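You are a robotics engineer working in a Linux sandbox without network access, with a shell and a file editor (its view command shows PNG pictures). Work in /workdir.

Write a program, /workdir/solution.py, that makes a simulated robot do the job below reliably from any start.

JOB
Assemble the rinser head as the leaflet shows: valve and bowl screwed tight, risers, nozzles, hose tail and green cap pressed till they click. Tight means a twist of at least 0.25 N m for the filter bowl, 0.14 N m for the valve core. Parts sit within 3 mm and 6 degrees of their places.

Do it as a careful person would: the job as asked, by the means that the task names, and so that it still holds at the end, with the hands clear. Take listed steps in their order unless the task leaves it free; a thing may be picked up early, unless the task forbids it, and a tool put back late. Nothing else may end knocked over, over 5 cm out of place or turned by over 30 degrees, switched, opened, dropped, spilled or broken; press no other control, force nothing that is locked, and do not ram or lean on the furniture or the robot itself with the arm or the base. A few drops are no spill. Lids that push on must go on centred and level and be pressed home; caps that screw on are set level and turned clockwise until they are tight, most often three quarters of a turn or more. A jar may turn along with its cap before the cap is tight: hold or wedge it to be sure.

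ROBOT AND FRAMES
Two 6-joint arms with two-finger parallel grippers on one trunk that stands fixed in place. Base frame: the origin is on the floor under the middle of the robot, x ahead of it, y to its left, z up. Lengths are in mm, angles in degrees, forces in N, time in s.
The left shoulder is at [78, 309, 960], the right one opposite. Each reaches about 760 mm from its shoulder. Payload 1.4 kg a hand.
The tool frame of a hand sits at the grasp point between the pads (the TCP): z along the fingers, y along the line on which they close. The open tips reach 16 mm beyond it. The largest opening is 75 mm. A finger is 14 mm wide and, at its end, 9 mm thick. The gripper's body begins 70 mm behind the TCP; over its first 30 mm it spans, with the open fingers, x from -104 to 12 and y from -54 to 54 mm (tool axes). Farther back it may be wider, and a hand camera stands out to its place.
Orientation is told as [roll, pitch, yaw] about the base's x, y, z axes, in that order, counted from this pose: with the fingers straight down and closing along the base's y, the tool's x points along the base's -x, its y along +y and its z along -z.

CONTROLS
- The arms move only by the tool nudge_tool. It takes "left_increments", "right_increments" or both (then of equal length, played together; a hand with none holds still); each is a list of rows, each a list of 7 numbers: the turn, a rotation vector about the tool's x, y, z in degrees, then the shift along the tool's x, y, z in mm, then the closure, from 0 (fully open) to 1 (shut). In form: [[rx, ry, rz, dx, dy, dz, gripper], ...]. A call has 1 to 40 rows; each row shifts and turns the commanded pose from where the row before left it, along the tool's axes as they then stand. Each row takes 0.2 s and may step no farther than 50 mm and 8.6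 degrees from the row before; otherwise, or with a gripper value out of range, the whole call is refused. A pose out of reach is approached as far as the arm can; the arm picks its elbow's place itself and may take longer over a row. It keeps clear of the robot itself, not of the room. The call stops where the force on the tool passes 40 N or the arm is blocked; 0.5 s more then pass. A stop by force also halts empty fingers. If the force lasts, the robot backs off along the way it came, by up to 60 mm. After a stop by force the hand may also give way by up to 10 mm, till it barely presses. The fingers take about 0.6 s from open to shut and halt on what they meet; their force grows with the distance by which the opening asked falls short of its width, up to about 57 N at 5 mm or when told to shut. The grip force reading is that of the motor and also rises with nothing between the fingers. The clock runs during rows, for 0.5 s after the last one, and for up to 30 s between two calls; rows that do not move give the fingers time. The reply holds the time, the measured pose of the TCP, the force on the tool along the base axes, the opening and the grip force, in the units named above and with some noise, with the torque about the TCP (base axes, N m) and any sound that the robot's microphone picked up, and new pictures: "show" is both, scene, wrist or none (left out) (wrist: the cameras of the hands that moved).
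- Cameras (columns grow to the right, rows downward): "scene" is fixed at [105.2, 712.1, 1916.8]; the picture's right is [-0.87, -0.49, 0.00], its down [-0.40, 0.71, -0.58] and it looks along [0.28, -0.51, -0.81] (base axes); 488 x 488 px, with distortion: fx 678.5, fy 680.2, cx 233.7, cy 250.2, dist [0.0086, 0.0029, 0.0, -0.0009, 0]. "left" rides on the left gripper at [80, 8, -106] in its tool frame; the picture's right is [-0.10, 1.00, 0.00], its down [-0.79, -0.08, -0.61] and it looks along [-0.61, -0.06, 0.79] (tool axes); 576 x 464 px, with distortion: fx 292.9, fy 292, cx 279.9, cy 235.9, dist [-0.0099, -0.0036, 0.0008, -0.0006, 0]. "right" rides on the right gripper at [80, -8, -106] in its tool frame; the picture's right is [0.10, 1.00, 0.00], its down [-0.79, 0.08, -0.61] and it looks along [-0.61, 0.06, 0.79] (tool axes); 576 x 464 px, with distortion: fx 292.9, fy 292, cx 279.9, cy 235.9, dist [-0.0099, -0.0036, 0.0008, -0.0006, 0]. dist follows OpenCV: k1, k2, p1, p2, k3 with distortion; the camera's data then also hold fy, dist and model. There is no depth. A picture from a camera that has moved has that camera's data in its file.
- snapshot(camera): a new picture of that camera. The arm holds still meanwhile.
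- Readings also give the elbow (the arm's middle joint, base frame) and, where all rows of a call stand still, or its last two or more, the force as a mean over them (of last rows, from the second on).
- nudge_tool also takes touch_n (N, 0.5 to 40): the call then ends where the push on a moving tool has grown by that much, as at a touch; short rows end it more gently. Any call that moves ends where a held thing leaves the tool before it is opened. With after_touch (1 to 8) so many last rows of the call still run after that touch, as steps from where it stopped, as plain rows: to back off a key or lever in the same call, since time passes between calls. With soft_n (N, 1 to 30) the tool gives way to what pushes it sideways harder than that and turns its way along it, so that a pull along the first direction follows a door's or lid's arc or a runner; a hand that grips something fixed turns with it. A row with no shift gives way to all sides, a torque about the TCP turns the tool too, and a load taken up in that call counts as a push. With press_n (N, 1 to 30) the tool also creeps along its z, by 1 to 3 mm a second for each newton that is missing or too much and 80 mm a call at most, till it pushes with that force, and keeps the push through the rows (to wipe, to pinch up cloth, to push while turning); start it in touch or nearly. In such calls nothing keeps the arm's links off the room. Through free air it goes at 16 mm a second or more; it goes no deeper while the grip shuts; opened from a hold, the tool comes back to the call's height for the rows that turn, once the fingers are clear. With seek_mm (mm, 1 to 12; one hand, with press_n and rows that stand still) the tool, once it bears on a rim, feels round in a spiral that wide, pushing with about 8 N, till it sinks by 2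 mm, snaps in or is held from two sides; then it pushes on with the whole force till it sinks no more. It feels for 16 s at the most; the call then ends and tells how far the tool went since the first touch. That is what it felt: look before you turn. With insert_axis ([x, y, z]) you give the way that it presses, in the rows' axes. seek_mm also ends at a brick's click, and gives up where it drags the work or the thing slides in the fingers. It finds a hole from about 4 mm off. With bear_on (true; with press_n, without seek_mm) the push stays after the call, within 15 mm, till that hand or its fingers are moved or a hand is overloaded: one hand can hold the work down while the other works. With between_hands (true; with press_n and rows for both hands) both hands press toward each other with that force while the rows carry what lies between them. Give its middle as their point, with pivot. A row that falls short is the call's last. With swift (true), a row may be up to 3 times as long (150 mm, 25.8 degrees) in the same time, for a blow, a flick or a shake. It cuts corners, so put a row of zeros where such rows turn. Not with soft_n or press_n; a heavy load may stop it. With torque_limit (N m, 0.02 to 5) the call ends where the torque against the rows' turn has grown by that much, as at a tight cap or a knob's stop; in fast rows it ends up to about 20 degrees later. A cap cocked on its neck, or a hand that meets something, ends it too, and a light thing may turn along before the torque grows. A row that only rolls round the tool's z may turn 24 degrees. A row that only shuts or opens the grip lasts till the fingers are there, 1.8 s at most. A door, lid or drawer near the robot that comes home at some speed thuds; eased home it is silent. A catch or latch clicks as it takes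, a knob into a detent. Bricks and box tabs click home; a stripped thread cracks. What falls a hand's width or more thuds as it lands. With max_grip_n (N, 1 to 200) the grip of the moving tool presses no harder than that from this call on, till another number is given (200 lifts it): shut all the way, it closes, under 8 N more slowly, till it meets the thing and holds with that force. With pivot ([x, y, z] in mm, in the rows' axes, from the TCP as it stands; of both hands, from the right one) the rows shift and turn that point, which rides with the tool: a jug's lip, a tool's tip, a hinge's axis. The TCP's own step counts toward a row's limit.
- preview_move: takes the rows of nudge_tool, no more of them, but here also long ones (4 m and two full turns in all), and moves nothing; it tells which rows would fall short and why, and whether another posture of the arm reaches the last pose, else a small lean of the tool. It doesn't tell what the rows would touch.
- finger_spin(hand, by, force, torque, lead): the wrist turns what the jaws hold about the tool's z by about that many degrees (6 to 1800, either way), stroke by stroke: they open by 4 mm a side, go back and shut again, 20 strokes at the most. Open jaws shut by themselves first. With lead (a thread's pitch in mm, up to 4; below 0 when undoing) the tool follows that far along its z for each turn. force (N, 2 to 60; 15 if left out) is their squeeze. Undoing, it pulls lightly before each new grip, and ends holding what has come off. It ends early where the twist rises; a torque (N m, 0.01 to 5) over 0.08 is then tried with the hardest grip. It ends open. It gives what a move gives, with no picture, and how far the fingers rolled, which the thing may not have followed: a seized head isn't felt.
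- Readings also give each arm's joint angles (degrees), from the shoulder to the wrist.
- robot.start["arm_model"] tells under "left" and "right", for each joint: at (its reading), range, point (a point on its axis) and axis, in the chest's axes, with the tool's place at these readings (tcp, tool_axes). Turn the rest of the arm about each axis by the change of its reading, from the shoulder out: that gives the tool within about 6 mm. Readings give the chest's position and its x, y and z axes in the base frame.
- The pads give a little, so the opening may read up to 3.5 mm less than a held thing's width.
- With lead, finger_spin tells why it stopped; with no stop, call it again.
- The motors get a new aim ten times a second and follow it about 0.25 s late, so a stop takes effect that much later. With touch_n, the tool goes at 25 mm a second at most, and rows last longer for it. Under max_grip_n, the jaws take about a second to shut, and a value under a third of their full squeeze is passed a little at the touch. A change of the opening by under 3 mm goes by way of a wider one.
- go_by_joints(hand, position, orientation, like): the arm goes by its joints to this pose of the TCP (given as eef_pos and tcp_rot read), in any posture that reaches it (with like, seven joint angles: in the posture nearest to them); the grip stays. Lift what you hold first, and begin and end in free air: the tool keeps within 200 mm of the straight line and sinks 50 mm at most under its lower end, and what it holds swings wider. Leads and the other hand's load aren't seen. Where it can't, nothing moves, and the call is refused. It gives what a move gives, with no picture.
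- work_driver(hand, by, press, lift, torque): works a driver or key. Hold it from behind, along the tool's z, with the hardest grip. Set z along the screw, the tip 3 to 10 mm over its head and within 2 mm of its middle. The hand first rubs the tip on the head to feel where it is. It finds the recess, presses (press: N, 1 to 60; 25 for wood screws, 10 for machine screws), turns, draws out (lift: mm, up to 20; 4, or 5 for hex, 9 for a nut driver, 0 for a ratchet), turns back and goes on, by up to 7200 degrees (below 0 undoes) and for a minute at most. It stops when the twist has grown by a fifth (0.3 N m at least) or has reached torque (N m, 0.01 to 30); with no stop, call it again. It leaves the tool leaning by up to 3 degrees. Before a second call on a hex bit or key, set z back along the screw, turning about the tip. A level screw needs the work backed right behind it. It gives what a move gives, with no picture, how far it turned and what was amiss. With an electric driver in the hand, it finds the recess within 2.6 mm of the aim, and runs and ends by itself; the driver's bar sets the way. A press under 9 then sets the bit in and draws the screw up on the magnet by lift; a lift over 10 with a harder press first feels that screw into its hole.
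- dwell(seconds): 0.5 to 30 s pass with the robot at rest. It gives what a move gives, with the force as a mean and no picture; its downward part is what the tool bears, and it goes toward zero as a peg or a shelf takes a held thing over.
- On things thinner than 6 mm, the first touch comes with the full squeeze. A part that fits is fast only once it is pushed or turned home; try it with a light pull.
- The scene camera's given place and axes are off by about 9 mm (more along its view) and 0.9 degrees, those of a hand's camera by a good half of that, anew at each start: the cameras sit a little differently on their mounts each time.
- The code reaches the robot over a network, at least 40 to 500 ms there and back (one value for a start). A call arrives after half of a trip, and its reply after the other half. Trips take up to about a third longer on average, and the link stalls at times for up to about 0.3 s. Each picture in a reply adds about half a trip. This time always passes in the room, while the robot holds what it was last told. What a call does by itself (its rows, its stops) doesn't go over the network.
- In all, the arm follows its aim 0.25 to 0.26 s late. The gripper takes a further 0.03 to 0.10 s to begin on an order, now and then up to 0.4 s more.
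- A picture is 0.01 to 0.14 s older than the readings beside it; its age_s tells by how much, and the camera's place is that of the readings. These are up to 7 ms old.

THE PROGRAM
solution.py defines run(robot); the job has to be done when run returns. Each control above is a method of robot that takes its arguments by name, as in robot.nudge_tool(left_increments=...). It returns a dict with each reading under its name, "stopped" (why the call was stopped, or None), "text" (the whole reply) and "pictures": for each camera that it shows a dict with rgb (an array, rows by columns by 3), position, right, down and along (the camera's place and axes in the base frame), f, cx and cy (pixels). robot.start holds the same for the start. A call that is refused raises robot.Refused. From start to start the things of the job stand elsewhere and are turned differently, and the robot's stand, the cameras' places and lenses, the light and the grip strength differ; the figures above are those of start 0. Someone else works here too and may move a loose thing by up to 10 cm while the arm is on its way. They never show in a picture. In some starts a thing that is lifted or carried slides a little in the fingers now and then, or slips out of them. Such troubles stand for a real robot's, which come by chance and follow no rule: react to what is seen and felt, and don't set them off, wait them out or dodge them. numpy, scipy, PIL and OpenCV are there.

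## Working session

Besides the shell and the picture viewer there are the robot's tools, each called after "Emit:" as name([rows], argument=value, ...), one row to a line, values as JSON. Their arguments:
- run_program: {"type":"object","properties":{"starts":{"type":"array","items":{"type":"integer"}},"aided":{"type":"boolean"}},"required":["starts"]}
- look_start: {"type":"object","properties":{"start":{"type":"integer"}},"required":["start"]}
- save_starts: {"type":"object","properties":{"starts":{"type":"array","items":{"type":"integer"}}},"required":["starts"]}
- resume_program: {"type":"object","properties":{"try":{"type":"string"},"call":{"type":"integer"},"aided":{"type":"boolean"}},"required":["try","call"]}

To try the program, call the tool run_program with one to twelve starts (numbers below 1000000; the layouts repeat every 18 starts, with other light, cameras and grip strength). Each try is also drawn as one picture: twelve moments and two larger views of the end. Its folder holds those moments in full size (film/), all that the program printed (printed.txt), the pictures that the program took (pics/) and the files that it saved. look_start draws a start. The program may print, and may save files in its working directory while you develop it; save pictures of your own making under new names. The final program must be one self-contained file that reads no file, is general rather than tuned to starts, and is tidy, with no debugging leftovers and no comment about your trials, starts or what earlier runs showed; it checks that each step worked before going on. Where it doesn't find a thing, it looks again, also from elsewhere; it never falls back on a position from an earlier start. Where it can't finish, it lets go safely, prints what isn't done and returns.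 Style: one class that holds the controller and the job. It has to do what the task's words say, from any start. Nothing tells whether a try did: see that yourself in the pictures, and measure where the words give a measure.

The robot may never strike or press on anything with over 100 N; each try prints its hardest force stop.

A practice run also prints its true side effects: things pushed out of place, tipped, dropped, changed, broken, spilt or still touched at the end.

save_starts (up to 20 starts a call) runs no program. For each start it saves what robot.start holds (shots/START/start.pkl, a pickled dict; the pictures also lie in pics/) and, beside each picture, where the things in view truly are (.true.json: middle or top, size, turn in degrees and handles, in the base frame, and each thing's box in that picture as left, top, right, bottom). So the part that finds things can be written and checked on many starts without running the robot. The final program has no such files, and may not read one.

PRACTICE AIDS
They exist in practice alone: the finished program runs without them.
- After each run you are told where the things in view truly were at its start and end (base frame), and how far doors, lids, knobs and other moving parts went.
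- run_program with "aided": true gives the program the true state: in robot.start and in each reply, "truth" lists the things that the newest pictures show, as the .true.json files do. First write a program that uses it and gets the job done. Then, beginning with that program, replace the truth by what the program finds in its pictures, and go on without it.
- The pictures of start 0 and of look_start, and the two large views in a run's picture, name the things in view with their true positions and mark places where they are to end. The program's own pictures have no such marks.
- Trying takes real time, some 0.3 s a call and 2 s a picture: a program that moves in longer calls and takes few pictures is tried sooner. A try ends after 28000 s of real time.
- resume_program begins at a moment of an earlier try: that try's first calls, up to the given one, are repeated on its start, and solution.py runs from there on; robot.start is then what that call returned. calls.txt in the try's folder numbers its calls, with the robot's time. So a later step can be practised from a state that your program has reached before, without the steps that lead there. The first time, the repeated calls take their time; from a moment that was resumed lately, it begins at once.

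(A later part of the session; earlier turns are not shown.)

```bash
cd /workdir; cat dev/harness.py dev/boot.py dev/exp.py dev/exp_full.py dev/exp_now.py dev/calls.py dev/ed.py dev/br.py dev/tower.py
```

```text
exec(open('/workdir/dev/boot.py').read())
import builtins,traceback,copy
_log=open('log.txt','a')
def log(*a): builtins.print(*a,file=_log,flush=True)
STD=('eef_pos','tcp_rot','ft_force','mean force','wrist_torque','finger_gap','finger_force','joint angles','elbow','joints allow','chest ','time_s','stops so far')
class Proxy:
    def __init__(s,robot): s.r=robot; s.start=robot.start; s.Refused=robot.Refused; s.n=0; s.J=None; s.truth={}; s.note(robot.start); s.last=robot.start; s.verbose=1
    def note(s,r):
        for t in r.get('truth') or []: pass
        if r.get('truth'): s.seen=r['truth']
    def __getattr__(s,name):
        f=getattr(s.r,name)
        def call(**k):
            r=f(**k); s.n+=1; s.note(r)
            h=k.get('hand') or ('left' if 'left_increments' in k else 'right')
            if name=='preview_move': log(f'[{s.n}] preview',r['text']); return r
            s.last=r; fn=sys._getframe(1); chain=[]
            while fn and len(chain)<4:
                if fn.f_code.co_name not in('play','follow','call','run','<module>'): chain.append(fn.f_code.co_name)
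                fn=fn.f_back
            ex=[l for l in r['text'].split('\n') if l.strip() and not any(x in l[:25] for x in STD) and not l.startswith('truth')]
            opts={a:b for a,b in k.items() if not a.endswith('increments') and a not in('hand','show')}
            rows=len(k.get(h+'_increments',[]))
            if s.verbose or (r['stopped'] and 'torque' not in r['stopped']) or any('heard' in e for e in ex): log(f"[{s.n}] {r['time_s']} {'<'.join(chain[:2])} {h[0]}{rows} {opts or ''} F={r[h+'_ft_force']} g={r[h+'_finger_gap']}/{r[h+'_finger_force']}",*([e[:300] for e in ex] or [r['stopped'] or '']))
            return r
        return call
def keyof(r): return np.r_[r['time_s'],r['left_eef_pos'],r['right_eef_pos']]
def slim(o,seen):
    "drops big arrays from views"
    if isinstance(o,Record) and hasattr(o,'rgb') and id(o) not in seen:
        seen[id(o)]=(o,{k:o.__dict__.pop(k) for k in('colours','bench','clear','edges') if k in o.__dict__})
def checkpoint(J,name,**extra):
    seen={}
    for v in [s.view for s in J.sightings]+list(extra.get('views',[]))+list(getattr(J,'views',[])): slim(v,seen)
    d={k:v for k,v in J.__dict__.items() if k not in('robot','reading')}
    f=f'/workdir/cache/ck/{os.path.basename(os.getcwd())}_{J.robot.n}_{os.getpid()}'
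    pickle.dump((d,extra,J.robot.n),open(f+'.pkl','wb')); np.save(f+'.npy',keyof(J.reading))
    for o,kept in seen.values(): o.__dict__.update(kept)
    log(f'CHECKPOINT {name} call {J.robot.n}')
def restore(J):
    if J.reading['time_s']==0: return None
    fs=sorted(glob.glob('/workdir/cache/ck/*.npy'),key=lambda f:(norm(np.load(f)-keyof(J.reading)).round(1),-os.path.getmtime(f)))
    d,extra,n=pickle.load(open(fs[0][:-4]+'.pkl','rb')); log('RESTORED',fs[0],norm(np.load(fs[0])-keyof(J.reading)))
    J.__dict__.update(d); J.robot.n=n
    for v in getattr(J,'views',[]): e=v.eye; J.develop(v); v.eye=e; v.bench=over_bench(v,J.inland)
    return extra
def truth_pose(t):
    k=KIND[t['name']]
    if t['tilt']<1: return upright(t)
    return frame(t['centre'])@turn(Z*t['yaw'])@turn(Y*t['tilt'])@shift(z=-HEIGHT[k]/2)
_shots=[0]
def save_view(J,v,things=(),label='',z=1.5,box=None):
    _shots[0]+=1; name=f'{J.robot.n:04d}_{label}'.replace(' ','_')
    os.makedirs('my',exist_ok=True)
    cv2.imwrite(f'my/{name}.jpg',overlay(v,things,z,box,1.2,name)[...,::-1])
    d={k:x for k,x in v.__dict__.items() if k not in('colours','bench','clear','rgb','edges')}
    pickle.dump((d,cv2.imencode('.png',v.rgb)[1],list(things),J.mount(v.hand),J.cloth[v.hand],J.robot.last.get('truth')),open(f'my/{name}.pkl','wb'))
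exec(open('/workdir/dev/exp.py').read())
def run(robot):
    t0=time.process_time()
    try: experiment(Proxy(robot))
    except Exception: log(traceback.format_exc()); print('EXC')
    import resource; log('cpu',round(time.process_time()-t0),'rss',resource.getrusage(0).ru_maxrss//1024)
import sys,os; sys.path.insert(0,'/workdir/dev')
import pickle,time,glob
def assemble(): return ''.join(open(f).read() for f in sorted(glob.glob('/workdir/src/[a-z]_*.py')))
_src=assemble(); _fn=f'/tmp/rinser_{os.getpid()}.py'; open(_fn,'w').write(_src); exec(compile(_src,_fn,'exec'))
cv2.setNumThreads(1)
import vw
np.set_printoptions(precision=2,suppress=True,linewidth=200)
KIND={'rinser manifold':'manifold','bowl seal':'seal','filter cartridge':'cartridge','spray bar':'bar','filter bowl':'bowl','hose tail':'tail','valve core':'core','valve cap':'cap','riser pipe':'riser','spray nozzle':'nozzle','rinser parts board':'board'}
def runname(s): return f'00{6 if s<9 else 7}_start{s}'
def load(s):
    P=vw.pics(runname(s)); J=RinserAssembly(Record(start=P[0][3])); V=[]; T={}
    for i,c,p,r in P:
        if 'cmd' in r: J.aim={h:frame(*r['cmd'][h]) for h in HANDS}
        if c!='scene': J.reading=r; v=J.raw_view(c); v.tag=r.get('tag'); V.append(v)
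        for t in r.get('truth',[]):
            if t['name'] in KIND and not any(k[0]==KIND[t['name']] and norm(np.subtract(k[1],t['centre']))<8 for k in T): T[KIND[t['name']],tuple(t['centre'])]=t
    return J,V,[dict(t,kind=k[0]) for k,t in T.items()]
def overlay(v,things,z=2,box=None,gain=1,label=None):
    im=cv2.resize(np.clip(v.rgb*float(gain),0,255).astype(np.uint8),None,fx=z,fy=z,interpolation=cv2.INTER_CUBIC)
    for kind,pose in things:
        pts=outline(SHAPES[kind],(inv(pose)@v.eye)[:3,3])[0]
        for u in pixels_of(v,apply(pose,pts)):
            if np.abs(u).max()<2000: cv2.circle(im,tuple(np.round((u+.5)*z-.5).astype(int)),1 if z>1.5 else 0,(255,0,255),-1)
    if box is not None:
        c,w=box; u=np.round((pixels_of(v,c)+.5)*z).astype(int); im=cv2.getRectSubPix(im,(int(w*z),int(w*z)),(float(u[0]),float(u[1])))
    im=np.ascontiguousarray(im[::-1,::-1])
    if label is not None: cv2.putText(im,str(label),(3,12),0,0.45,(80,255,80),1)
    return im
def pmap(f,items):
    import multiprocessing as mp
    with mp.get_context('fork').Pool(2) as p: return p.map(f,items,1)
def upright(t): return planar(*t['centre'][:2],t['foot_top_z'][0],t['yaw'])
def tcache(s): return pickle.load(open(f'/workdir/cache/t{s}.pkl','rb'))
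PAINT=dict(cloth=(60,45,60),wood=(150,120,80),grey=(110,120,130),blue=(40,100,255),brass=(255,120,0),steel=(255,0,255),black=(0,0,0),white=(255,255,255),yellow=(255,255,0),red=(255,0,0),glass=(0,200,200),green=(0,220,0),brown=(70,30,0),navy=(0,0,120))
def painted(v): return np.clip(np.tensordot(v.colours/255,np.array([PAINT[n] for n in COLOUR],float),(0,0))*(.4+.6*v.clear[...,None]),0,255).astype(np.uint8)[::-1,::-1]
def load_shot(f,colours=False):
    d,png,things,mount,cloth,truth=pickle.load(open(f,'rb')); v=Record(**d); v.rgb=cv2.imdecode(png,1); v.clear=clear_of_gripper(v,mount); v.mount=mount; v.truth=truth
    if colours: v.colours=colour_shares(v.rgb,cloth); v.bench=over_bench(v,None); v.edges=edge_field(v.rgb)
    return v,things
START=int(os.getcwd().split('start')[-1].split('_')[0])
MAXSB=4
class Abort(Exception): pass
def tru(J,kind,near):
    T=[t for t in J.robot.last.get('truth') or [] if KIND.get(t['name'])==kind]
    if not T: return None
    return min(T,key=lambda t:norm(near-np.array(t['centre'])))
def say(J,part,label,*more):
    t=tru(J,part.kind,middle_of(part)); M=tru(J,'manifold',np.zeros(3))
    if t is None: return log('  ##',label,part.kind,middle_of(part).round(1),*more)
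    c=np.array(t['centre'])
    rel=(apply(inv(upright(M)),c)-Z*(DECK+HEIGHT[part.kind]/2)).round(1) if M and norm(c-M['centre'])<170 else ''
    log('  ##',label,part.kind,'err',(middle_of(part)-c).round(1),'tilt %.1f/%d'%(angle_between(part.pose[:3,2],Z),t['tilt']),'yaw',t['yaw'],rel,*more)
class Dev(RinserAssembly):
    def play(s,hand,aims,**o):
        a=s.aim[hand]
        try: return super().play(hand,aims,**o)
        finally:
            fn=sys._getframe(1); chain=[]
            while fn and len(chain)<5: chain.append(fn.f_code.co_name); fn=fn.f_back
            with open('calls.pkl','ab') as f: pickle.dump(dict(n=s.robot.n,hand=hand,aims=np.array([a,*aims]),q=s.joints(hand),tool=s.tool_reading(hand),F=s.reading[hand+'_ft_force'],T=s.reading[hand+'_wrist_torque'],chain=chain,t=s.reading['time_s'],held=s.held[hand] and s.held[hand].kind,stop=s.reading['stopped'],post=np.array(s.posture[hand]),bias=np.array(s.bias[hand]),sense=np.array(s.sense[hand]),true=s.tool(hand)),f)
    def learn(s,hand,point,meant,share=.8):
        try: return super().learn(hand,point,meant,share)
        except Setback: log('  MISS',meant-apply(s.tool(hand),point),'q',s.joints(hand),'post',s.posture[hand],'F',s.reading[hand+'_ft_force']); raise
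    def picture(s,hand):
        s._v=super().picture(hand); return s._v
    def take_bearings(s,view,kinds=LANDMARKS):
        a=s.tool(view.hand)[:3,3]; ok=super().take_bearings(view,kinds); log('  bearings',ok,(s.tool(view.hand)[:3,3]-a).round(1))
        if not ok and len(kinds)==1: save_view(s,view,[('manifold',s.landmarks['manifold'].pose)],'nobear')
        return ok
    def track(s,part,view):
        a=middle_of(part); c=super().track(part,view); say(s,part,'track',(middle_of(part)-a).round(1),'same' if c is not None else 'LOST' if part.lost else 'OTHER')
        save_view(s,view,[(part.kind,part.pose)],'look '+part.kind); return c
    def see_in_hand(s,view):
        p=s.held[view.hand]; b=p.in_hand; f=super().see_in_hand(view); d=untwist(p.in_hand@inv(b))
        p.kind=='nozzle' and s.robot.verbose and log('tipz',(inv(p.in_hand)@[0,0,14.5,1])[:3].round(1)); say(s,p,'held','d',d[[0,1,2,4]].round(1),'q %.2f s %.2f'%(f.quality,f.score)); save_view(s,view,[(p.kind,p.pose)],'held '+p.kind); return f
    def see_seat(s,view,step):
        P=super().see_seat(view,step); M=s.landmarks['manifold'].pose
        if P is not M: log('  seat',(apply(inv(M)@P,step.place)-step.place).round(1))
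        return P
    def see_fitted(s,part,view):
        r=super().see_fitted(part,view); say(s,part,'FITTED','rise',r and round(r,1),'clicks',s.clicks); save_view(s,view,[(part.kind,part.pose)],'fitted '+part.kind); return r
    def notice_gaps(s,view):
        super().notice_gaps(view)
        for p in s.parts:
            if p.lost: say(s,p,'GAP')
    def next_move(s,step):
        m=super().next_move(step); d=lambda T:f"{np.degrees(np.arccos(-T[2,2]*.999999))*np.sign(T[2,0]):.0f}"
        log('MOVE',m.part.kind,m.hand,'final' if m.final else 'to %s'%m.place[:3,3].round(),d(m.pick),'>',d(m.place@m.grasp.pose),'cost %.0f'%m.cost,'t',s.reading['time_s']); return m
    def foot(s,hand,point=None,line=None):
        if point is None: point,line=s.held[hand].in_hand[:3,3],s._m
        return str((apply(s.tool(hand),point)-line).round(1)).replace('  ',' ').replace('[ ','[').replace(' ]',']')
    def dip(s,hand,goal,heights):
        super().dip(hand,goal,heights); s._d.append(s.foot(hand))
    def lower(s,hand,point,most):
        n=s.robot.n; a=apply(s.tool(hand),point); super().lower(hand,point,most); s._low=f'low {2*(s.robot.n-n)}:{s.foot(hand,point,a)}'
        if hasattr(s,'_d'): s._d.append(s._low)
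    def try_seat(s,hand,step,goal):
        s._d=[]; s._m=apply(goal,s.held[hand].in_hand[:3,3]); r=None
        try: r=super().try_seat(hand,step,goal); return r
        finally: log('  TRY',step.kind,r,'n',sum(d[0]=='[' for d in s._d)-1,*s._d[-3 if 'press' not in s._d[-1] else -4:],'clicks',s.clicks); del s._d
    def press(s,hand,point,line,brace,most,clicks):
        n=s.robot.n; super().press(hand,point,line,brace,most,clicks); t=f'press {3+2.5*(s.robot.n-n-1)} {s.foot(hand,point,line)}'
        s._d.append(t) if hasattr(s,'_d') else log('  ',s._low,t,'clicks',s.clicks,'/',clicks)
    def arrive(s,hand,goal,near):
        n=s.robot.n; r=super().arrive(hand,goal,near); log('  arrive',s.robot.n-n,s.foot(hand,np.zeros(3),goal[:3,3])); return r
    def poke(s,part,most):
        log('POKE',part.kind,part.seat[0],most); super().poke(part,most)
    def stroke_for(s,part):
        r=super().stroke_for(part); log('STROKE',r[0],len(r[2])*6,'lean',angle_between(-r[2][0][:3,2],Z).round(),r[1].pose[:3,3]); return r
    def stroke(s,hand,tools,strains):
        n=s.robot.n; off=(s.tool(hand)-tools[0])[:3,3].round(1); r=super().stroke(hand,tools,strains); log('  stroke',s.held[hand].turned,'off',off,'calls',s.robot.n-n,np.round(strains,2),r); return r
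    def advance(s,step):
        try: return super().advance(step)
        except Setback as e:
            log('SETBACK',e,'|',' '.join(f.name for f in traceback.extract_tb(e.__traceback__)[2:])); s._sb=getattr(s,'_sb',0)+1
            if s._sb>=MAXSB or 'nowhere' in str(e): raise Abort()
            raise
    def look_for(s,kind,near=None):
        log('LOOKFOR',kind,near); super().look_for(kind,near); say(s,s.parts[-1],'found')
    def __getstate__(s): return {}
def begin(robot):
    J=Dev(robot); robot.verbose=0
    if restore(J) is None:
        views=J.survey()
        for kind,count in PARTS.items(): J.parts+=J.search(kind,views,count)
        log('FOUND',len(J.parts),[(p.kind,round(angle_between(p.pose[:3,2],Z))) for p in J.parts if p.pose[2,2]<.999])
        for s in J.sightings: slim(s.view,{})
        J.sightings=[]; mark(J,'survey',views=views); del views
    else:
        for p in J.fitted(): p.step=next(t for t in LEAFLET if t.kind==p.kind and norm(t.place-p.step.place)<1e-6)
    return J
def mark(J,name,**extra):
    J.play('right',[J.aim['right']]); J.__dict__.pop('_v',0); checkpoint(J,name,**extra)
exec(open('/workdir/dev/exp_now.py').read())
def experiment(robot):
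    J=begin(robot)
    order=list(range(13)) if START not in (3,13) else list(range(7,13))
    try:
        for i in order:
            step=LEAFLET[i]
            if any(p.step is step and (step.manner!='screw' or p.tight) for p in J.fitted()): continue
            J.carry_out(step); mark(J,f'step {i}')
            if i==6: break
    except Setback as e: log('GAVE UP',e)
    except Abort: log('ABORT'); return
    J.finish(); log('END clicks',J.clicks,'t',J.reading['time_s'])
def experiment(robot):
    J=Dev(robot); robot.verbose=0; hand='right'
    P=tool_pose((400,-300,900),0,0) if START==8 else tool_pose((520,-230,860),20,8)
    q0=inverse(hand,P); log(q0); J.follow(hand,J.sweep(hand,[J.joints(hand),q0],30))
    for name,d in (('z',[0,0,-.3,0,0,0]),('y',[0,.3,0,0,0,0]),('x',[.3,0,0,0,0,0]),('rot',[0,0,0,0,.1,0])):
        d=np.array(d); pose=lambda k: frame(d[:3]*k)@P@turn(d[3:]*k)
        for mode in ('plain','trig'):
            J.follow(hand,[inverse(hand,pose(k)) for k in (-60,-60,-45,-30,-15,0)]); out=[]
            for k in range(1,21):
                q=inverse(hand,pose(k))+USUAL_BIAS; lead=J.sense[hand]*(JOINT_LAG+BACKLASH); a=J.tool_reading(hand)
                J.play(hand,[forward(hand,q+lead*f) for f in ((1,1) if mode=='plain' else (0,1,1))])
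                b=J.tool_reading(hand); out.append((b-a)[:3,3]@unit(d[:3]) if d[:3].any() else untwist(inv(a)@b)[4]*3)
            log(name,mode,' '.join(f'{x*10:2.0f}' for x in out),'miss',untwist(inv(pose(k))@b).round(1))
exec(open('/workdir/dev/boot.py').read())
def calls(run):
    out=[]
    with open(f'/workdir/runs/{run}/calls.pkl','rb') as f:
        while True:
            try: c=pickle.load(f)
            except EOFError: return out
            c['qa']=inverse(c['hand'],c['aims']); c['qp']=inverse(c['hand'],c['tool']); out.append(c)
def plots(panels,name='a',w=420,h=250,n=3):
    ims=[]; COL=[(255,80,80),(80,255,80),(90,140,255),(255,255,0),(255,0,255),(0,255,255)]
    for title,series in panels:
        im=np.zeros((h,w,3),np.uint8); P=np.vstack([np.c_[s[0],s[1]] for s in series]); lo,hi=np.nanmin(P,0),np.nanmax(P,0); f=lambda p:np.int32((p-lo)/(hi-lo+1e-9)*[w-20,-(h-30)]+[10,h-10])
        cv2.line(im,tuple(f(np.array([lo[0],0]))),tuple(f(np.array([hi[0],0]))),(70,70,70))
        for s,c in zip(series,COL*3):
            p=f(np.c_[s[0],s[1]])
            if len(s)==2: cv2.polylines(im,[p],False,c,1,cv2.LINE_AA)
            for u in p: cv2.circle(im,tuple(u),1 if len(s)==2 else 2,c,-1)
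        cv2.putText(im,f'{title} x {lo[0]:.1f}..{hi[0]:.1f} y {lo[1]:.2f}..{hi[1]:.2f}',(3,12),0,.42,(255,255,255)); ims.append(im)
    vw.sheet(ims,n,name)
import os; os.chdir('/workdir')
def sub(f,a,b):
    f=f if '/' in f else next('src/'+x for x in sorted(os.listdir('src')) if x.startswith(f))
    s=open(f).read(); assert s.count(a)==1,(f,s.count(a),a); open(f,'w').write(s.replace(a,b))
def between(f,a,b,new):
    f=f if '/' in f else next('src/'+x for x in sorted(os.listdir('src')) if x.startswith(f))
    s=open(f).read(); i=s.index(a); j=s.index(b,i+1) if b else len(s); open(f,'w').write(s[:i]+new+s[j:])
"usage: br.py RUNPREFIX : one-line story of each run"
import sys,glob,re
for d in sorted(glob.glob(f'/workdir/runs/{sys.argv[1]}*'),key=lambda d:int(re.findall(r'start(\d+)',d)[0])):
    out=[]
    try: L=open(d+'/log.txt').read().split('\n')
    except OSError: continue
    for l in L:
        w=l.split()
        if not w: continue
        if w[0]=='MOVE': out.append(('' if w[3]=='final' else '~')+w[1][:3]+w[2][0].upper()+(w[w.index('>')+1] if w[3]=='final' else ''))
        elif w[0]=='TRY': out.append('+' if w[2]=='True' else '-')
        elif w[0]=='POKE': out.append('poke-'+w[1][:3])
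        elif w[0]=='FOUND' and w[1]!='13': out.append('FOUND'+w[1])
        elif w[0] in('SETBACK','GAVE'): out.append('<'+l.split('|')[0][8:].replace('the ','')[:34].strip()+'>')
        elif w[0]=='stroke': out.append('s' if w[-1]=='False' else f'TIGHT{w[1]}')
        elif w[0]=='LOOKFOR': out.append('LOOK-'+w[1][:3])
        elif w[0] in('END','ABORT','cpu','Traceback'): out.append(' '.join(w[:5]))
        elif 'heard' in l: out+=[x.upper() for x in re.findall(r'pop|thud|crack',l)]
        elif 'stopped' in l: out.append('STOP')
        elif w[:2]==['##','GAP']: out.append('GAP')
        elif w[:2]==['##','track'] and w[-1]!='same': out.append(w[-1])
    print(re.findall(r'start(\d+)',d)[0]+':',re.sub(r'(s )+s',lambda m:f's*{m.group().count("s")}',' '.join(out)).replace(' +','+').replace(' -','-')[:int(sys.argv[2]) if len(sys.argv)>2 else 700])
"usage: tower.py RUN [regex]: true poses of the fitted parts in the manifold's frame at each saved shot"
exec(open('/workdir/dev/boot.py').read())
import re
def rel(truth,kinds):
    M=[t for t in truth if t['name']=='rinser manifold']
    if not M: return None
    P=inv(upright(M[0])); out=[]
    for t in truth:
        k=KIND.get(t['name'])
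        if k in kinds:
            c=apply(P,np.array(t['centre']))-Z*(DECK+HEIGHT[k]/2)
            if abs(c[0])<125 and abs(c[1])<80: out.append(f"{k[:3]}({c[0]:.1f},{c[1]:.1f},{c[2]:.1f})t{t['tilt']:.0f}")
    return ' '.join(sorted(out))
for f in sorted(glob.glob(f'/workdir/runs/{sys.argv[1]}/my/*.pkl')):
    if re.search(sys.argv[2] if len(sys.argv)>2 else 'fitted',f):
        print(os.path.basename(f)[:-4],rel(pickle.load(open(f,'rb'))[-1],sys.argv[3].split(',') if len(sys.argv)>3 else('riser','bar','nozzle')))
```

View /workdir/start0/pics/000_scene.png

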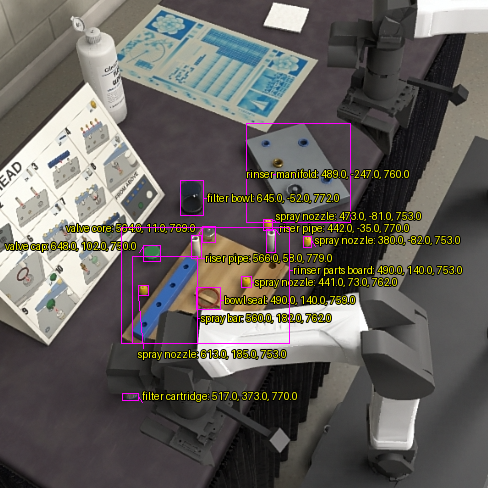

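```bash
cd /workdir; for r in runs/019_* runs/017_*; do echo $r $(tail -1 $r/log.txt) calls $(wc -l < $r/calls.txt) $(tail -1 $r/calls.txt | cut -c1-60) pics $(ls $r/my/*.pkl 2>/dev/null| wc -l) $(stat -c '%y' $r/log.txt | cut -c12-19) $(stat -c '%w' $r | cut -c12-19); done; python3 dev/br.py 019; python3 dev/br.py 017; cat runs/021_start8/log.txt
```

```text
runs/019_start13 cpu 76 rss 270 calls 369 369 770.8 s nudge_tool pics 31 14:37:56 16:34:18
runs/019_start16 cpu 71 rss 270 calls 284 284 584.1 s nudge_tool pics 35 14:32:31 16:34:18
runs/019_start3 cpu 67 rss 275 calls 282 282 527.9 s nudge_tool pics 25 14:32:57 16:34:18
runs/019_start8 cpu 79 rss 270 calls 278 278 619.1 s nudge_tool pics 25 14:32:54 16:34:18
runs/017_start0 cpu 1015 rss 272 calls 617 617 2782.7 s nudge_tool pics 45 13:51:43 16:34:02
runs/017_start13 cpu 520 rss 270 calls 465 465 1975.3 s nudge_tool pics 48 13:37:56 16:34:02
runs/017_start16 cpu 225 rss 271 calls 373 373 1071.1 s nudge_tool pics 60 13:15:55 16:34:02
runs/017_start3 cpu 82 rss 271 calls 203 203 526.0 s nudge_tool pics 40 13:01:53 16:34:02
runs/017_start4 cpu 147 rss 270 calls 336 336 908.9 s nudge_tool pics 65 13:10:22 16:34:02
runs/017_start8 cpu 170 rss 271 calls 249 249 833.4 s nudge_tool pics 46 13:08:15 16:34:02
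3: ~seaL seaR0+ carR8+ ~bowL bowR0-+ s*4 TIGHT1134.0 corR0 <right hand met something> corR0 <right hand met something> corR0 <right hand met something> corR0 <right hand met something> ABORT cpu 67 rss 275
8: ~risR risR-23+ ~risL risR0+ ~barL <fingers met something beside bar> ~barL barR-10 POP-+ <bar did not stay in its*2eat> LOOK-bar <a bar is nowhere to be seen> ABORT cpu 79 rss 270
13: ~seaL seaR0+ ~carR carR-8+ ~bowL bowR-15------------ <bowl does not find its way in> bowR8 <right hand met something> bowR-15 <right hand met something> bowR-15 <right hand met something> ABORT cpu 76 rss 270
16: ~risL risR0+ ~risL risR-15+ ~barL barR-20+ nozR0 <fingers met something beside nozzl> nozR0+ <nozzle did not stay in its*2eat> LOOK-noz nozR15 <nozzle sits awry in fingers> nozR0 <nozzle sits awry in fingers> ABORT cpu 71 rss 270
0: risR0 ~risL risR0 ~barL barR0 POP nozR0 nozR0 POP POP poke-noz POP poke-ris poke-ris nozR0 OTHER nozR-15 POP POP poke-noz ~nozL nozR0 POP <nozzle did not stay in its*2eat> LOOK-noz <a nozzle is nowhere to be seen> LOOK-noz <a nozzle is nowhere to be seen> LOOK-noz <a nozzle is nowhere to be seen> LOOK-noz <a nozzle is nowhere to be seen> LOOK-noz <a nozzle is nowhere to be seen> LOOK-noz <a nozzle is nowhere to be seen> LOOK-noz <a nozzle is nowhere to be seen> LOOK-noz <a nozzle is nowhere to be seen> LOOK-noz <a nozzle is nowhere to be seen> LOOK-noz <a nozzle is nowhere to be seen> LOOK-noz <a nozzle is nowhere to be seen> LOOK-noz <a nozzle is nowhere to be seen> LOOK-noz <a nozzle is no
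3: risR-38 <riser does not find its way in> risR0 POP poke-ris ~risL risR0 ~barL barR-10 <bar does not find its way in> barR-10 <right hand met something> barR-10 OTHER barR-10 <right hand met something> barR-10 OTHER barR-10 OTHER barR-10 <right hand met something> barR-10 OTHER barR-10 <right hand met something> barR-10 <right hand met something> barR-10 <right hand met something> barR-10 STOP <right hand met something> barR0 OTHER barR-10 OTHER barR-10 OTHER <right hand met something> END clicks 2 t 526.0 cpu 82 rss 271
4: risR0 ~risL risR0 ~barL barR-10 POP nozR0 poke-noz POP POP poke-ris poke-ris ~nozL nozR0 OTHER nozR0 POP poke-noz poke-ris ~nozL nozR0 OTHER ~nozL nozR0 OTHER ~nozR OTHER ~nozL OTHER ~nozL ~nozL OTHER ~nozR OTHER ~nozL OTHER ~nozR OTHER ~nozL OTHER ~nozL nozR0 OTHER ~nozL nozR0 <it takes too many moves> END clicks 5 t 908.9 cpu 147 rss 270
8: FOUND12 risR-38 <fingers met something beside riser> risR-38 <riser does not find its way in> risR-23 ~risL risR0 ~barL barR-10 nozR-30 POP POP STOP <nozzle did not stay in its*2eat> LOOK-noz <a nozzle is nowhere to be seen> nozR-30 LOST GAP LOOK-noz nozR-30 LOST GAP LOOK-noz nozR-30 LOST GAP LOOK-noz nozR-30 LOST GAP LOOK-noz nozR-30 LOST GAP LOOK-noz nozR-30 LOST GAP LOOK-noz nozR-30 LOST GAP LOOK-noz nozR-30 LOST GAP LOOK-noz nozR-30 LOST GAP LOOK-noz nozR-30 LOST GAP LOOK-noz nozR-30 LOST GAP LOOK-noz nozR-30 LOST GAP LOOK-noz nozR-30 LOST GAP LOOK-noz nozR-30 LOST GAP <a nozzle is nowhere to be seen> END clicks 0 t 833.4 cpu 170 rss 271
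13: risR-15 risR-38 barL-30 POP POP poke-ris nozL8 POP POP <nozzle did not stay in its*2eat> LOOK-noz <a nozzle is nowhere to be seen> nozL8 <left hand met something> nozR-8 <nozzle sits awry in fingers> nozR-8 POP THUD POP <nozzle did not stay in its*2eat> LOOK-noz nozL-23 THUD POP <nozzle did not stay in its*2eat> LOOK-noz <a nozzle is nowhere to be seen> nozL8 STOP <nozzle slipped out of fingers> LOOK-noz nozL8 THUD <nozzle did not stay in its*2eat> LOOK-noz nozR0 LOST GAP GAP LOOK-noz LOOK-noz <a nozzle is nowhere to be seen> ~nozL LOST GAP LOOK-noz ~nozL LOST GAP LOOK-noz <a nozzle is nowhere to be seen> LOOK-noz <a nozzle is nowhere to be seen> LOOK-noz <a nozzle is nowhere to be seen> <a 
16: ~risL risR8 ~risL risR-15 ~barL <fingers met something beside bar> ~barL <left hand met something> ~barL LOST GAP GAP GAP GAP LOOK-bar LOOK-cap LOOK-noz LOOK-tai ~barL barR-30 POP POP poke-ris poke-ris nozR0 POP poke-noz nozR-23 POP <nozzle did not stay in its*2eat> LOOK-noz ~nozL nozR0 THUD THUD <nozzle did not stay in its*2eat> LOOK-noz ~nozR OTHER ~nozR <fingers missed nozzle> ~nozR LOST GAP LOOK-noz ~carR ~nozR GAP LOOK-noz nozR-15 <fingers met something beside nozzl> nozR-15 OTHER nozR0 <manifold is not where it was> nozR-30 LOST GAP LOOK-noz <no grasp reaches nozzle> <no grasp reaches nozzle> <no grasp reaches nozzle> <no grasp reaches nozzle> <no grasp reaches nozzle> END clicks 3 t 1
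[ 0.   26.65 89.89 63.47 90.    0.  ]
z plain  0  1  9  1 11  4  1  1  1 10  1  0  1 11  0  3  1  0  1  2 miss [ 1.1 -3.8  0.2  0.3  0.3 -0. ]
z trig 32 -2  5 -1  6  0  3 -3  2  3  0  4  5 10  3  2  0  6  0  3 miss [ 0.4 -3.5  1.8  0.4  0.1  0.2]
y plain  0  0 13  0  7  2  5  0  0  4  0  3  2 14 -1  1  3  2  0  1 miss [ 0.5 -1.4  4.3  0.4  0.4 -0.1]
y trig  3  2  5  1  3  1  5  2  3  3  0  0  4  2  3  2  0  4  5  2 miss [ 2.3 -1.8  5.2  0.4  0.7 -0.1]
x plain  5  6  1 -2  2  0 15  1  6  1  0  7  1  0  9  1  5  2  3  3 miss [0.  0.7 0.2 0.4 0.1 0.2]
x trig 18 -2 -4  8  0  1 15  1  4  0  0  5  3  2  2  4  5  2  1  9 miss [-0.6  0.1  0.9  0.3  0.3  0.1]
rot plain  6 -0 -0 15  0  3 -0 -0 -0 18  0 -3  0  0  9  3  3  0 -3 18 miss [-0.9 -0.1  0.4  0.4  0.2  0.1]
rot trig  3  3  3  3 -0  6  0  6 -0  3  6 -0  6  3  6  3  6 -6  3  6 miss [-0.7  0.4 -0.6  0.3  0.2 -0. ]
cpu 1 rss 102
```

```bash
cd /workdir; cat src/d_calib.py; cat src/e_find.py
```

```text
# ---------------------------------------------------------------- the controller and the job

SIGHT_DOUBT = np.diag([0.15] * 3 + [0.003] * 3)


class RinserAssembly:
    """Finds the parts with the hand cameras and builds the rinser head from them."""

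    def __init__(self, robot):
        self.robot, self.reading = robot, robot.start
        self.aim = {hand: self.tool_reading(hand) for hand in HANDS}
        self.gap = dict.fromkeys(HANDS, FULL_GAP)
        self.posture = {hand: self.joints(hand) for hand in HANDS}  # where the joints are meant to be
        self.sense = {hand: np.zeros(6) for hand in HANDS}  # the way that each joint last moved
        self.anchor = dict(self.posture)  # and where that took it
        self.bias = dict.fromkeys(HANDS, USUAL_BIAS)  # what the joints miss their aim by, hereabouts
        self.fix = dict.fromkeys(HANDS, np.eye(4))  # what the calibration is off by, hereabouts
        self.clicks = 0  # those heard to take, less those heard to let go
        self.held = dict.fromkeys(HANDS)
        self.error = {hand: np.zeros(15) for hand in HANDS}  # joint offsets, base shift, camera seat
        self.error_doubt, self.mount_seen, self.mount_told, self.cloth = {}, {}, {}, {}
        self.sightings, self.landmarks, self.parts = [], {}, []
        self.inland = None  # a map of how far each spot lies inside the table's edge

    # ------------------------------------------------------------ calibration

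    def tool_reading(self, hand):
        axes = Rotation.from_euler("xyz", self.reading[hand + "_tcp_rot"], degrees=True).as_matrix()
        return frame(self.reading[hand + "_eef_pos"], axes @ FINGERS_DOWN)

    def joints(self, hand):
        return np.delete(np.array(self.reading[hand + "_joint angles"], float), 2)

    def links(self, hand):
        return bent(self.joints(hand), inverse(hand, self.aim[hand]) - self.joints(hand))

    def tool(self, hand):
        """Where the tool truly is."""
        rounding = inv(forward(hand, self.joints(hand))) @ self.tool_reading(hand)
        return self.fix[hand] @ true_forward(hand, self.links(hand), self.error[hand]) @ rounding

    def mount(self, hand):
        return self.mount_told[hand] @ twist(self.error[hand][9:])

    def raw_view(self, hand):
        picture = self.reading["pictures"][hand]
        left, _, right = np.linalg.svd(np.array([picture["right"], picture["down"], picture["along"]], float).T)
        told = frame(picture["position"], left @ right)
        return Record(hand=hand, rgb=np.ascontiguousarray(picture["rgb"]), dist=picture["dist"], q=self.links(hand),
                      focal=np.array([picture["f"], picture["fy"]]), centre=np.array([picture["cx"], picture["cy"]]),
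                      gap=self.reading[hand + "_finger_gap"], on_tool=inv(self.tool_reading(hand)) @ told,
                      on_arm=inv(forward(hand, self.joints(hand))) @ told)

    def eye_of(self, view, change=np.zeros(15)):
        error = self.error[view.hand] + change
        return self.fix[view.hand] @ true_forward(view.hand, view.q, error) @ view.on_arm @ twist(error[9:])

    def eye_doubt(self, view):
        """Covariances of the camera's pose: from the arm's unknown error, and from the play of its joints."""
        back = inv(self.eye_of(view))
        slopes = slopes_of(lambda change: untwist(back @ self.eye_of(view, change)), 15)[1]
        play = slopes[:, :6] * JOINT_PLAY
        return slopes @ self.error_doubt[view.hand] @ slopes.T, play @ play.T + SIGHT_DOUBT

    def develop(self, view):
        """Adds to a raw view the camera's true pose, the hand's outline and the colours."""
        view.eye, view.clear = self.eye_of(view), clear_of_gripper(view, self.mount(view.hand))
        cloth, usual = cloth_colour(view), self.cloth[view.hand]
        exposure = 0 if cloth is None or np.ptp(cloth - usual) > 0.06 else np.clip((cloth - usual).mean(), -0.4, 0.4)
        view.colours, view.edges = colour_shares(view.rgb, usual + exposure), edge_field(view.rgb)
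        view.bench = over_bench(view, self.inland)
        return view

    def know_camera(self, views):
        """Learns a hand camera's seat and colour cast from its first raw views."""
        hand, first = views[0].hand, views[0].on_tool
        self.mount_told[hand] = first @ twist(np.mean([untwist(inv(first) @ view.on_tool) for view in views], 0))
        self.mount_seen[hand] = fit_mount(views, self.mount_told[hand])
        self.error[hand][9:] = self.mount_seen[hand][0]
        for view in views:
            view.eye, view.clear = self.eye_of(view), clear_of_gripper(view, self.mount(hand))
        self.cloth[hand] = np.median([c for c in map(cloth_colour, views) if c is not None], 0)
        self.adjust()

    def adjust(self):
        """One least-squares step for both arms' errors and the landmarks' poses, from all sightings."""
        size = 15 * len(HANDS) + 3 * len(LANDMARKS)
        information, pull = np.eye(size) * 1e-4, np.zeros(size)
        for k, hand in enumerate(HANDS):
            arm, seat = slice(15 * k, 15 * k + 9), slice(15 * k + 9, 15 * k + 15)
            seen, weight = self.mount_seen.get(hand, (np.zeros(6), np.eye(6)))
            information[arm, arm] += error_prior(hand)
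            information[seat, seat] += weight
            pull[arm] -= error_prior(hand) @ self.error[hand][:9]
            pull[seat] -= weight @ (self.error[hand][9:] - seen)
        for sighting in self.sightings:
            def miss(change):
                pose = self.landmarks[sighting.kind].pose @ planar(*change[15:17], 0, change[17])
                return untwist(inv(self.eye_of(sighting.view, change[:15])) @ pose @ inv(sighting.pose))

            now, slopes = slopes_of(miss, 18)
            play = slopes[:, :6] * JOINT_PLAY
            weight = inv(sighting.doubt + play @ play.T + SIGHT_DOUBT)
            if sighting.weighed:
                weight /= max(1, now @ weight @ now / 12)
            sighting.weighed = True
            index = np.r_[15 * HANDS.index(sighting.view.hand) + np.arange(15),
                          30 + 3 * LANDMARKS.index(sighting.kind) + np.arange(3)]
            information[np.ix_(index, index)] += slopes.T @ weight @ slopes
            pull[index] -= slopes.T @ weight @ now
        doubt = inv(information)
        step = doubt @ pull
        for k, hand in enumerate(HANDS):
            mine = slice(15 * k, 15 * k + 15)
            self.error[hand], self.error_doubt[hand] = self.error[hand] + step[mine], doubt[mine, mine]
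        for kind, (x, y, yaw) in zip(LANDMARKS, step[30:].reshape(-1, 3)):
            if kind in self.landmarks:
                self.landmarks[kind].pose = self.landmarks[kind].pose @ planar(x, y, 0, yaw)

    def sight(self, shape, view, guess, doubt, reaches, screens=()):
        """Measures a landmark's full pose from one view, whose own pose has that doubt."""
        return fit_shape(shape, [view], lambda x: view.eye @ twist(x) @ inv(view.eye) @ guess,
                         doubt, reaches, screens)

    def add_sighting(self, kind, view):
        """Looks for a landmark in a view, and improves the calibration if it shows well."""
        view.eye, known = self.eye_of(view), self.landmarks.get(kind)
        doubt = 4 * sum(self.eye_doubt(view))
        if known and np.trace(doubt[3:, 3:]) < 4:
            guesses = [known.pose]
        else:
            guesses = search_flat(kind, view, known and known.pose)
        guesses = [pose for pose in guesses if marks_shown(kind, view, pose) >= 4]
        doubt = doubt + np.diag([9, 9, 9, 0.1, 0.1, 0.1])
        fits = [(self.sight(SHAPES[kind], view, pose, doubt, (14, 7, 4, 3, 2)), pose) for pose in guesses]
        if not fits:
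            return
        fit, guess = max(fits, key=lambda pair: pair[0].matched)
        fit = self.sight(SHAPES[kind], view, fit.pose, [20, 20, 20, 4, 4, 4], (1.5, 1.5))
        if fit.matched > 60 and fit.quality > 0.45:
            self.landmarks.setdefault(kind, Record(kind=kind, pose=guess, lost=False))
            self.sightings.append(Record(view=view, kind=kind, pose=inv(view.eye) @ fit.pose, doubt=fit.doubt,
                                         weighed=False))
            self.adjust()

    def calibrate(self, views):
        """Finds the manifold and the board in the views and learns from them where the hands truly are."""
        def coverage(pair):
            slab = SHAPES[pair[0]][0]
            share = plan_view(pair[1], slab.colour, TABLE + slab.middle[2] + slab.half[2], 8.0)[1]
            return cv2.blur(share, (33, 33)).max() / slab.half[0] / slab.half[1]

        for kind, view in sorted(itertools.product(LANDMARKS, views), key=coverage, reverse=True):
            self.add_sighting(kind, view)
        self.adjust()
        for view in views:
            view.eye = self.eye_of(view)
            information, pull = inv(self.eye_doubt(view)[1]), np.zeros(6)
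            for sighting in (s for s in self.sightings if s.view is view):
                weight = inv(sighting.doubt + SIGHT_DOUBT)
                information += weight
                pull += weight @ untwist(inv(view.eye) @ self.landmarks[sighting.kind].pose @ inv(sighting.pose))
            view.eye = view.eye @ twist(np.linalg.solve(information, pull))
        self.map_table(views)

    def map_table(self, views):
        """Maps the table's outline from where the views agree on the cloth."""
        cloth, seen = np.sum([plan_view(view, "cloth", TABLE, 4.0)[1:] for view in views], 0)
        cloth = cv2.morphologyEx(np.uint8(cloth > 0.75 * seen), cv2.MORPH_OPEN, np.ones((5, 5)))
        table = cv2.fillConvexPoly(np.uint8(seen == 0), cv2.convexHull(cv2.findNonZero(cloth)), 1)
        self.inland = 4 * cv2.distanceTransform(table, cv2.DIST_L2, 3)
        for view in views:
            view.bench = over_bench(view, self.inland)

    # ------------------------------------------------------------ finding the parts

    def things(self, but=()):
        return [thing for thing in [*self.landmarks.values(), *self.parts] if all(thing is not b for b in but)]

    def loose(self):
        return [part for part in self.parts if part.seat is None]

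    def fitted(self):
        return [part for part in self.parts if part.seat is not None]

    def floor_under(self, points):
        """Height of the table, the board or the manifold under each point."""
        floor = np.full(points.shape[:-1], TABLE)
        for thing in self.landmarks.values():
            local = apply(inv(thing.pose), points)
            for solid in (s for s in SHAPES[thing.kind] if s.radii is None):
                over = (np.abs(local - solid.middle)[..., :2] < solid.half[:2] - 1).all(-1)
                floor = np.where(over, np.maximum(floor, TABLE + solid.middle[2] + solid.half[2]), floor)
        return floor

    def rested(self, kind, poses):
        """The poses, raised or lowered till the part touches what is beneath it."""
        points = CORNERS[kind] @ np.swapaxes(poses[..., :3, :3], -1, -2) + poses[..., None, :3, 3]
        poses = poses.copy()
        poses[..., 2, 3] += (self.floor_under(points) - points[..., 2]).max(-1)
        return poses

    def likely_spots(self, kind, views, count, near=None, within=np.inf, but=()):
        """Places on the bench where the views agree on a part's colour, the likeliest first."""
        cell = 4.0
        xs, ys = (np.arange(low + 8, high - 8, cell) for low, high in BENCH.T)
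        if near is not None:
            xs, ys = xs[np.abs(xs - near[0]) < within + 30], ys[np.abs(ys - near[1]) < within + 30]
        grid = np.stack(np.meshgrid(xs, ys, TABLE), -1)[:, :, 0]
        grid[..., 2] = self.floor_under(grid)
        votes = 0
        for height in {min(RADIUS[kind], HEIGHT[kind] / 2), HEIGHT[kind] / 2}:
            points, total, seen = grid + Z * height, 0, 0.5
            for view in views:
                pixels = pixels_of(view, points)
                weight = sample(view.bench, pixels, cv2.INTER_NEAREST) * (300 / norm(points - view.eye[:3, 3], axis=-1))
                total, seen = total + weight * share_of(view, COLOUR[KEY_COLOUR[kind]], pixels), seen + weight
            level = total / seen
            for thing in self.things(but):
                if thing.kind != "board":
                    level[distance_to(SHAPES[thing.kind], apply(inv(thing.pose), points)) < 4] = 0
            votes = np.maximum(votes, level)
        blur = (0.8 if kind == "seal" else 0.35) * SIZE[kind] / cell
        votes = cv2.GaussianBlur(votes ** 2, (0, 0), blur) - 0.8 * cv2.GaussianBlur(votes ** 2, (0, 0), 2.5 * blur)
        peaks = (votes == cv2.dilate(votes, np.ones((5, 5)))) & (votes > 0.008) & (inland_at(self.inland, grid) > 3)
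        if near is not None:
            peaks &= norm(grid[..., :2] - near[:2], axis=-1) < within
        return grid[peaks][np.argsort(-votes[peaks])[:count]]

    def best_views(self, views, point, count):
        """The views that show a point and its surroundings best."""
        def worth(view):
            pixels = pixels_of(view, point + 15 * ring(8))
            return sample(view.bench, pixels, cv2.INTER_NEAREST).mean() / norm(point - view.eye[:3, 3])

        return [view for view in sorted(views, key=worth, reverse=True)[:count] if worth(view) > 0]

    def refined(self, kind, pose, views, screens, lean=0.0):
        """A resting part fitted to its edges near a pose, free to lean by about so much."""
        def fitted(pose, reaches):
            for rounds in (reaches[:-2], reaches[-2:]):
                pose = pose if lean else self.rested(kind, pose)
                middle = apply(pose, Z * HEIGHT[kind] / 2)
                fit = fit_shape(SHAPES[kind], views, lambda x: frame(middle) @ twist(x) @ frame(-middle) @ pose,
                                [6, 6, 3 if lean else 1.2, lean + 0.01, lean + 0.01, 10], rounds, screens)
                pose = fit.pose
            return rated(kind, fit, views, screens)

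        fits = [fitted(pose, (9, 4, 3, 2, 1.5))]
        if kind in SHINY:
            middle, span = apply(pose, Z * HEIGHT[kind] / 2), np.arange(-9, 9.1, 1.2)
            places = np.array([frame(middle + [dx, dy, 0]) for dx in span for dy in span])
            rows = [places @ turn(Z * yaw) @ frame(-middle) @ pose for yaw in ((0,) if pose[2, 2] > 0.99 else (-9, 0, 9))]
            fits.append(fitted(np.concatenate(rows)[match_map(kind, rows, views, screens).argmax()], (3, 2, 1.5)))
        fit = max(fits, key=lambda fit: fit.score)
        score = fit.score + (0.4 * jet_shown(fit.pose, views) if kind == "nozzle" else 0)
        return Record(kind=kind, pose=fit.pose, seat=None, lost=False, net=fit.net, score=score)

    def screens_near(self, spot, size, but):
        return [thing for thing in self.things(but)
                if thing.kind != "board" and norm(middle_of(thing) - spot) < SIZE[thing.kind] + size + 60]

    def identify(self, kind, views, spot, but=()):
        """The pose near a spot in which a part of this kind suits the views best, or None."""
        views, screens = self.best_views(views, spot + Z * 10, 4), self.screens_near(spot, SIZE[kind], but)
        steps = np.arange(-3, 4) * np.clip(SIZE[kind] / 8, 3, 6)
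        places = np.array([frame(spot + [dx, dy, 0]) for dx in steps for dy in steps])
        tries = []
        for tilt in TILTS[kind] if views else ():
            yaws = range(0, 180, 6) if kind == "bar" else range(0, 360, 20) if tilt % 180 else (0,)
            for yaw in yaws[:len(yaws) // 2] if tilt and kind in BOTH_WAYS_UP else yaws:
                poses = self.rested(kind, places @ turn(Z * yaw) @ turn(Y * tilt) @ shift(z=-HEIGHT[kind] / 2))
                net = colour_match(kind, poses, views, screens)[0]
                tries.append((net.max(), tilt, poses[net.argmax()]))
        tries.sort(key=lambda attempt: -attempt[0])
        chosen = []
        for net, tilt, pose in tries:
            alike = [angle_between(pose[:3, 2], other[:3, 2]) for other_tilt, other in chosen if other_tilt == tilt]
            if net > 0.5 * tries[0][0] > 0 and len(alike) < 2 and min(alike, default=180) > 70:
                chosen.append((tilt, pose))
        fits = [self.refined(kind, pose, views, screens) for _, pose in chosen]
        most = max([fit.net for fit in fits] + [1])
        best = max(fits, key=lambda fit: fit.score + 0.5 * fit.net / most + 0.05 * fit.pose[2, 2], default=None)
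        if best and kind != "seal":
            leaning = self.refined(kind, best.pose, views, screens, 2.5 if kind == "bar" else 6)
            if leaning.score > best.score + 0.12 and angle_between(leaning.pose[:3, 2], best.pose[:3, 2]) > 1.5:
                return leaning
        return best

    def search(self, kind, views, count, near=None, within=np.inf, but=()):
        """Up to so many loose parts of a kind, apart from those already known."""
        fits, found, least = [], [], LEAST_SCORE.get(kind, 0.9)
        for spot in self.likely_spots(kind, views, count + 8, near, within, but):
            fits += [fit for fit in [self.identify(kind, views, spot, but)] if fit and fit.score > least]
            found = []
            for fit in sorted(fits, key=lambda fit: -fit.score):
                points = apply(fit.pose, SKIN[kind].points)
                others = [thing for thing in self.things(but) + found if thing.kind != "board"]
                if all(np.mean(distance_to(SHAPES[o.kind], apply(inv(o.pose), points)) < 1) < 0.12 for o in others):
                    found.append(fit)
            if sum(fit.score > least + 0.35 for fit in found) >= count:
                break
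        return found[:count]
```

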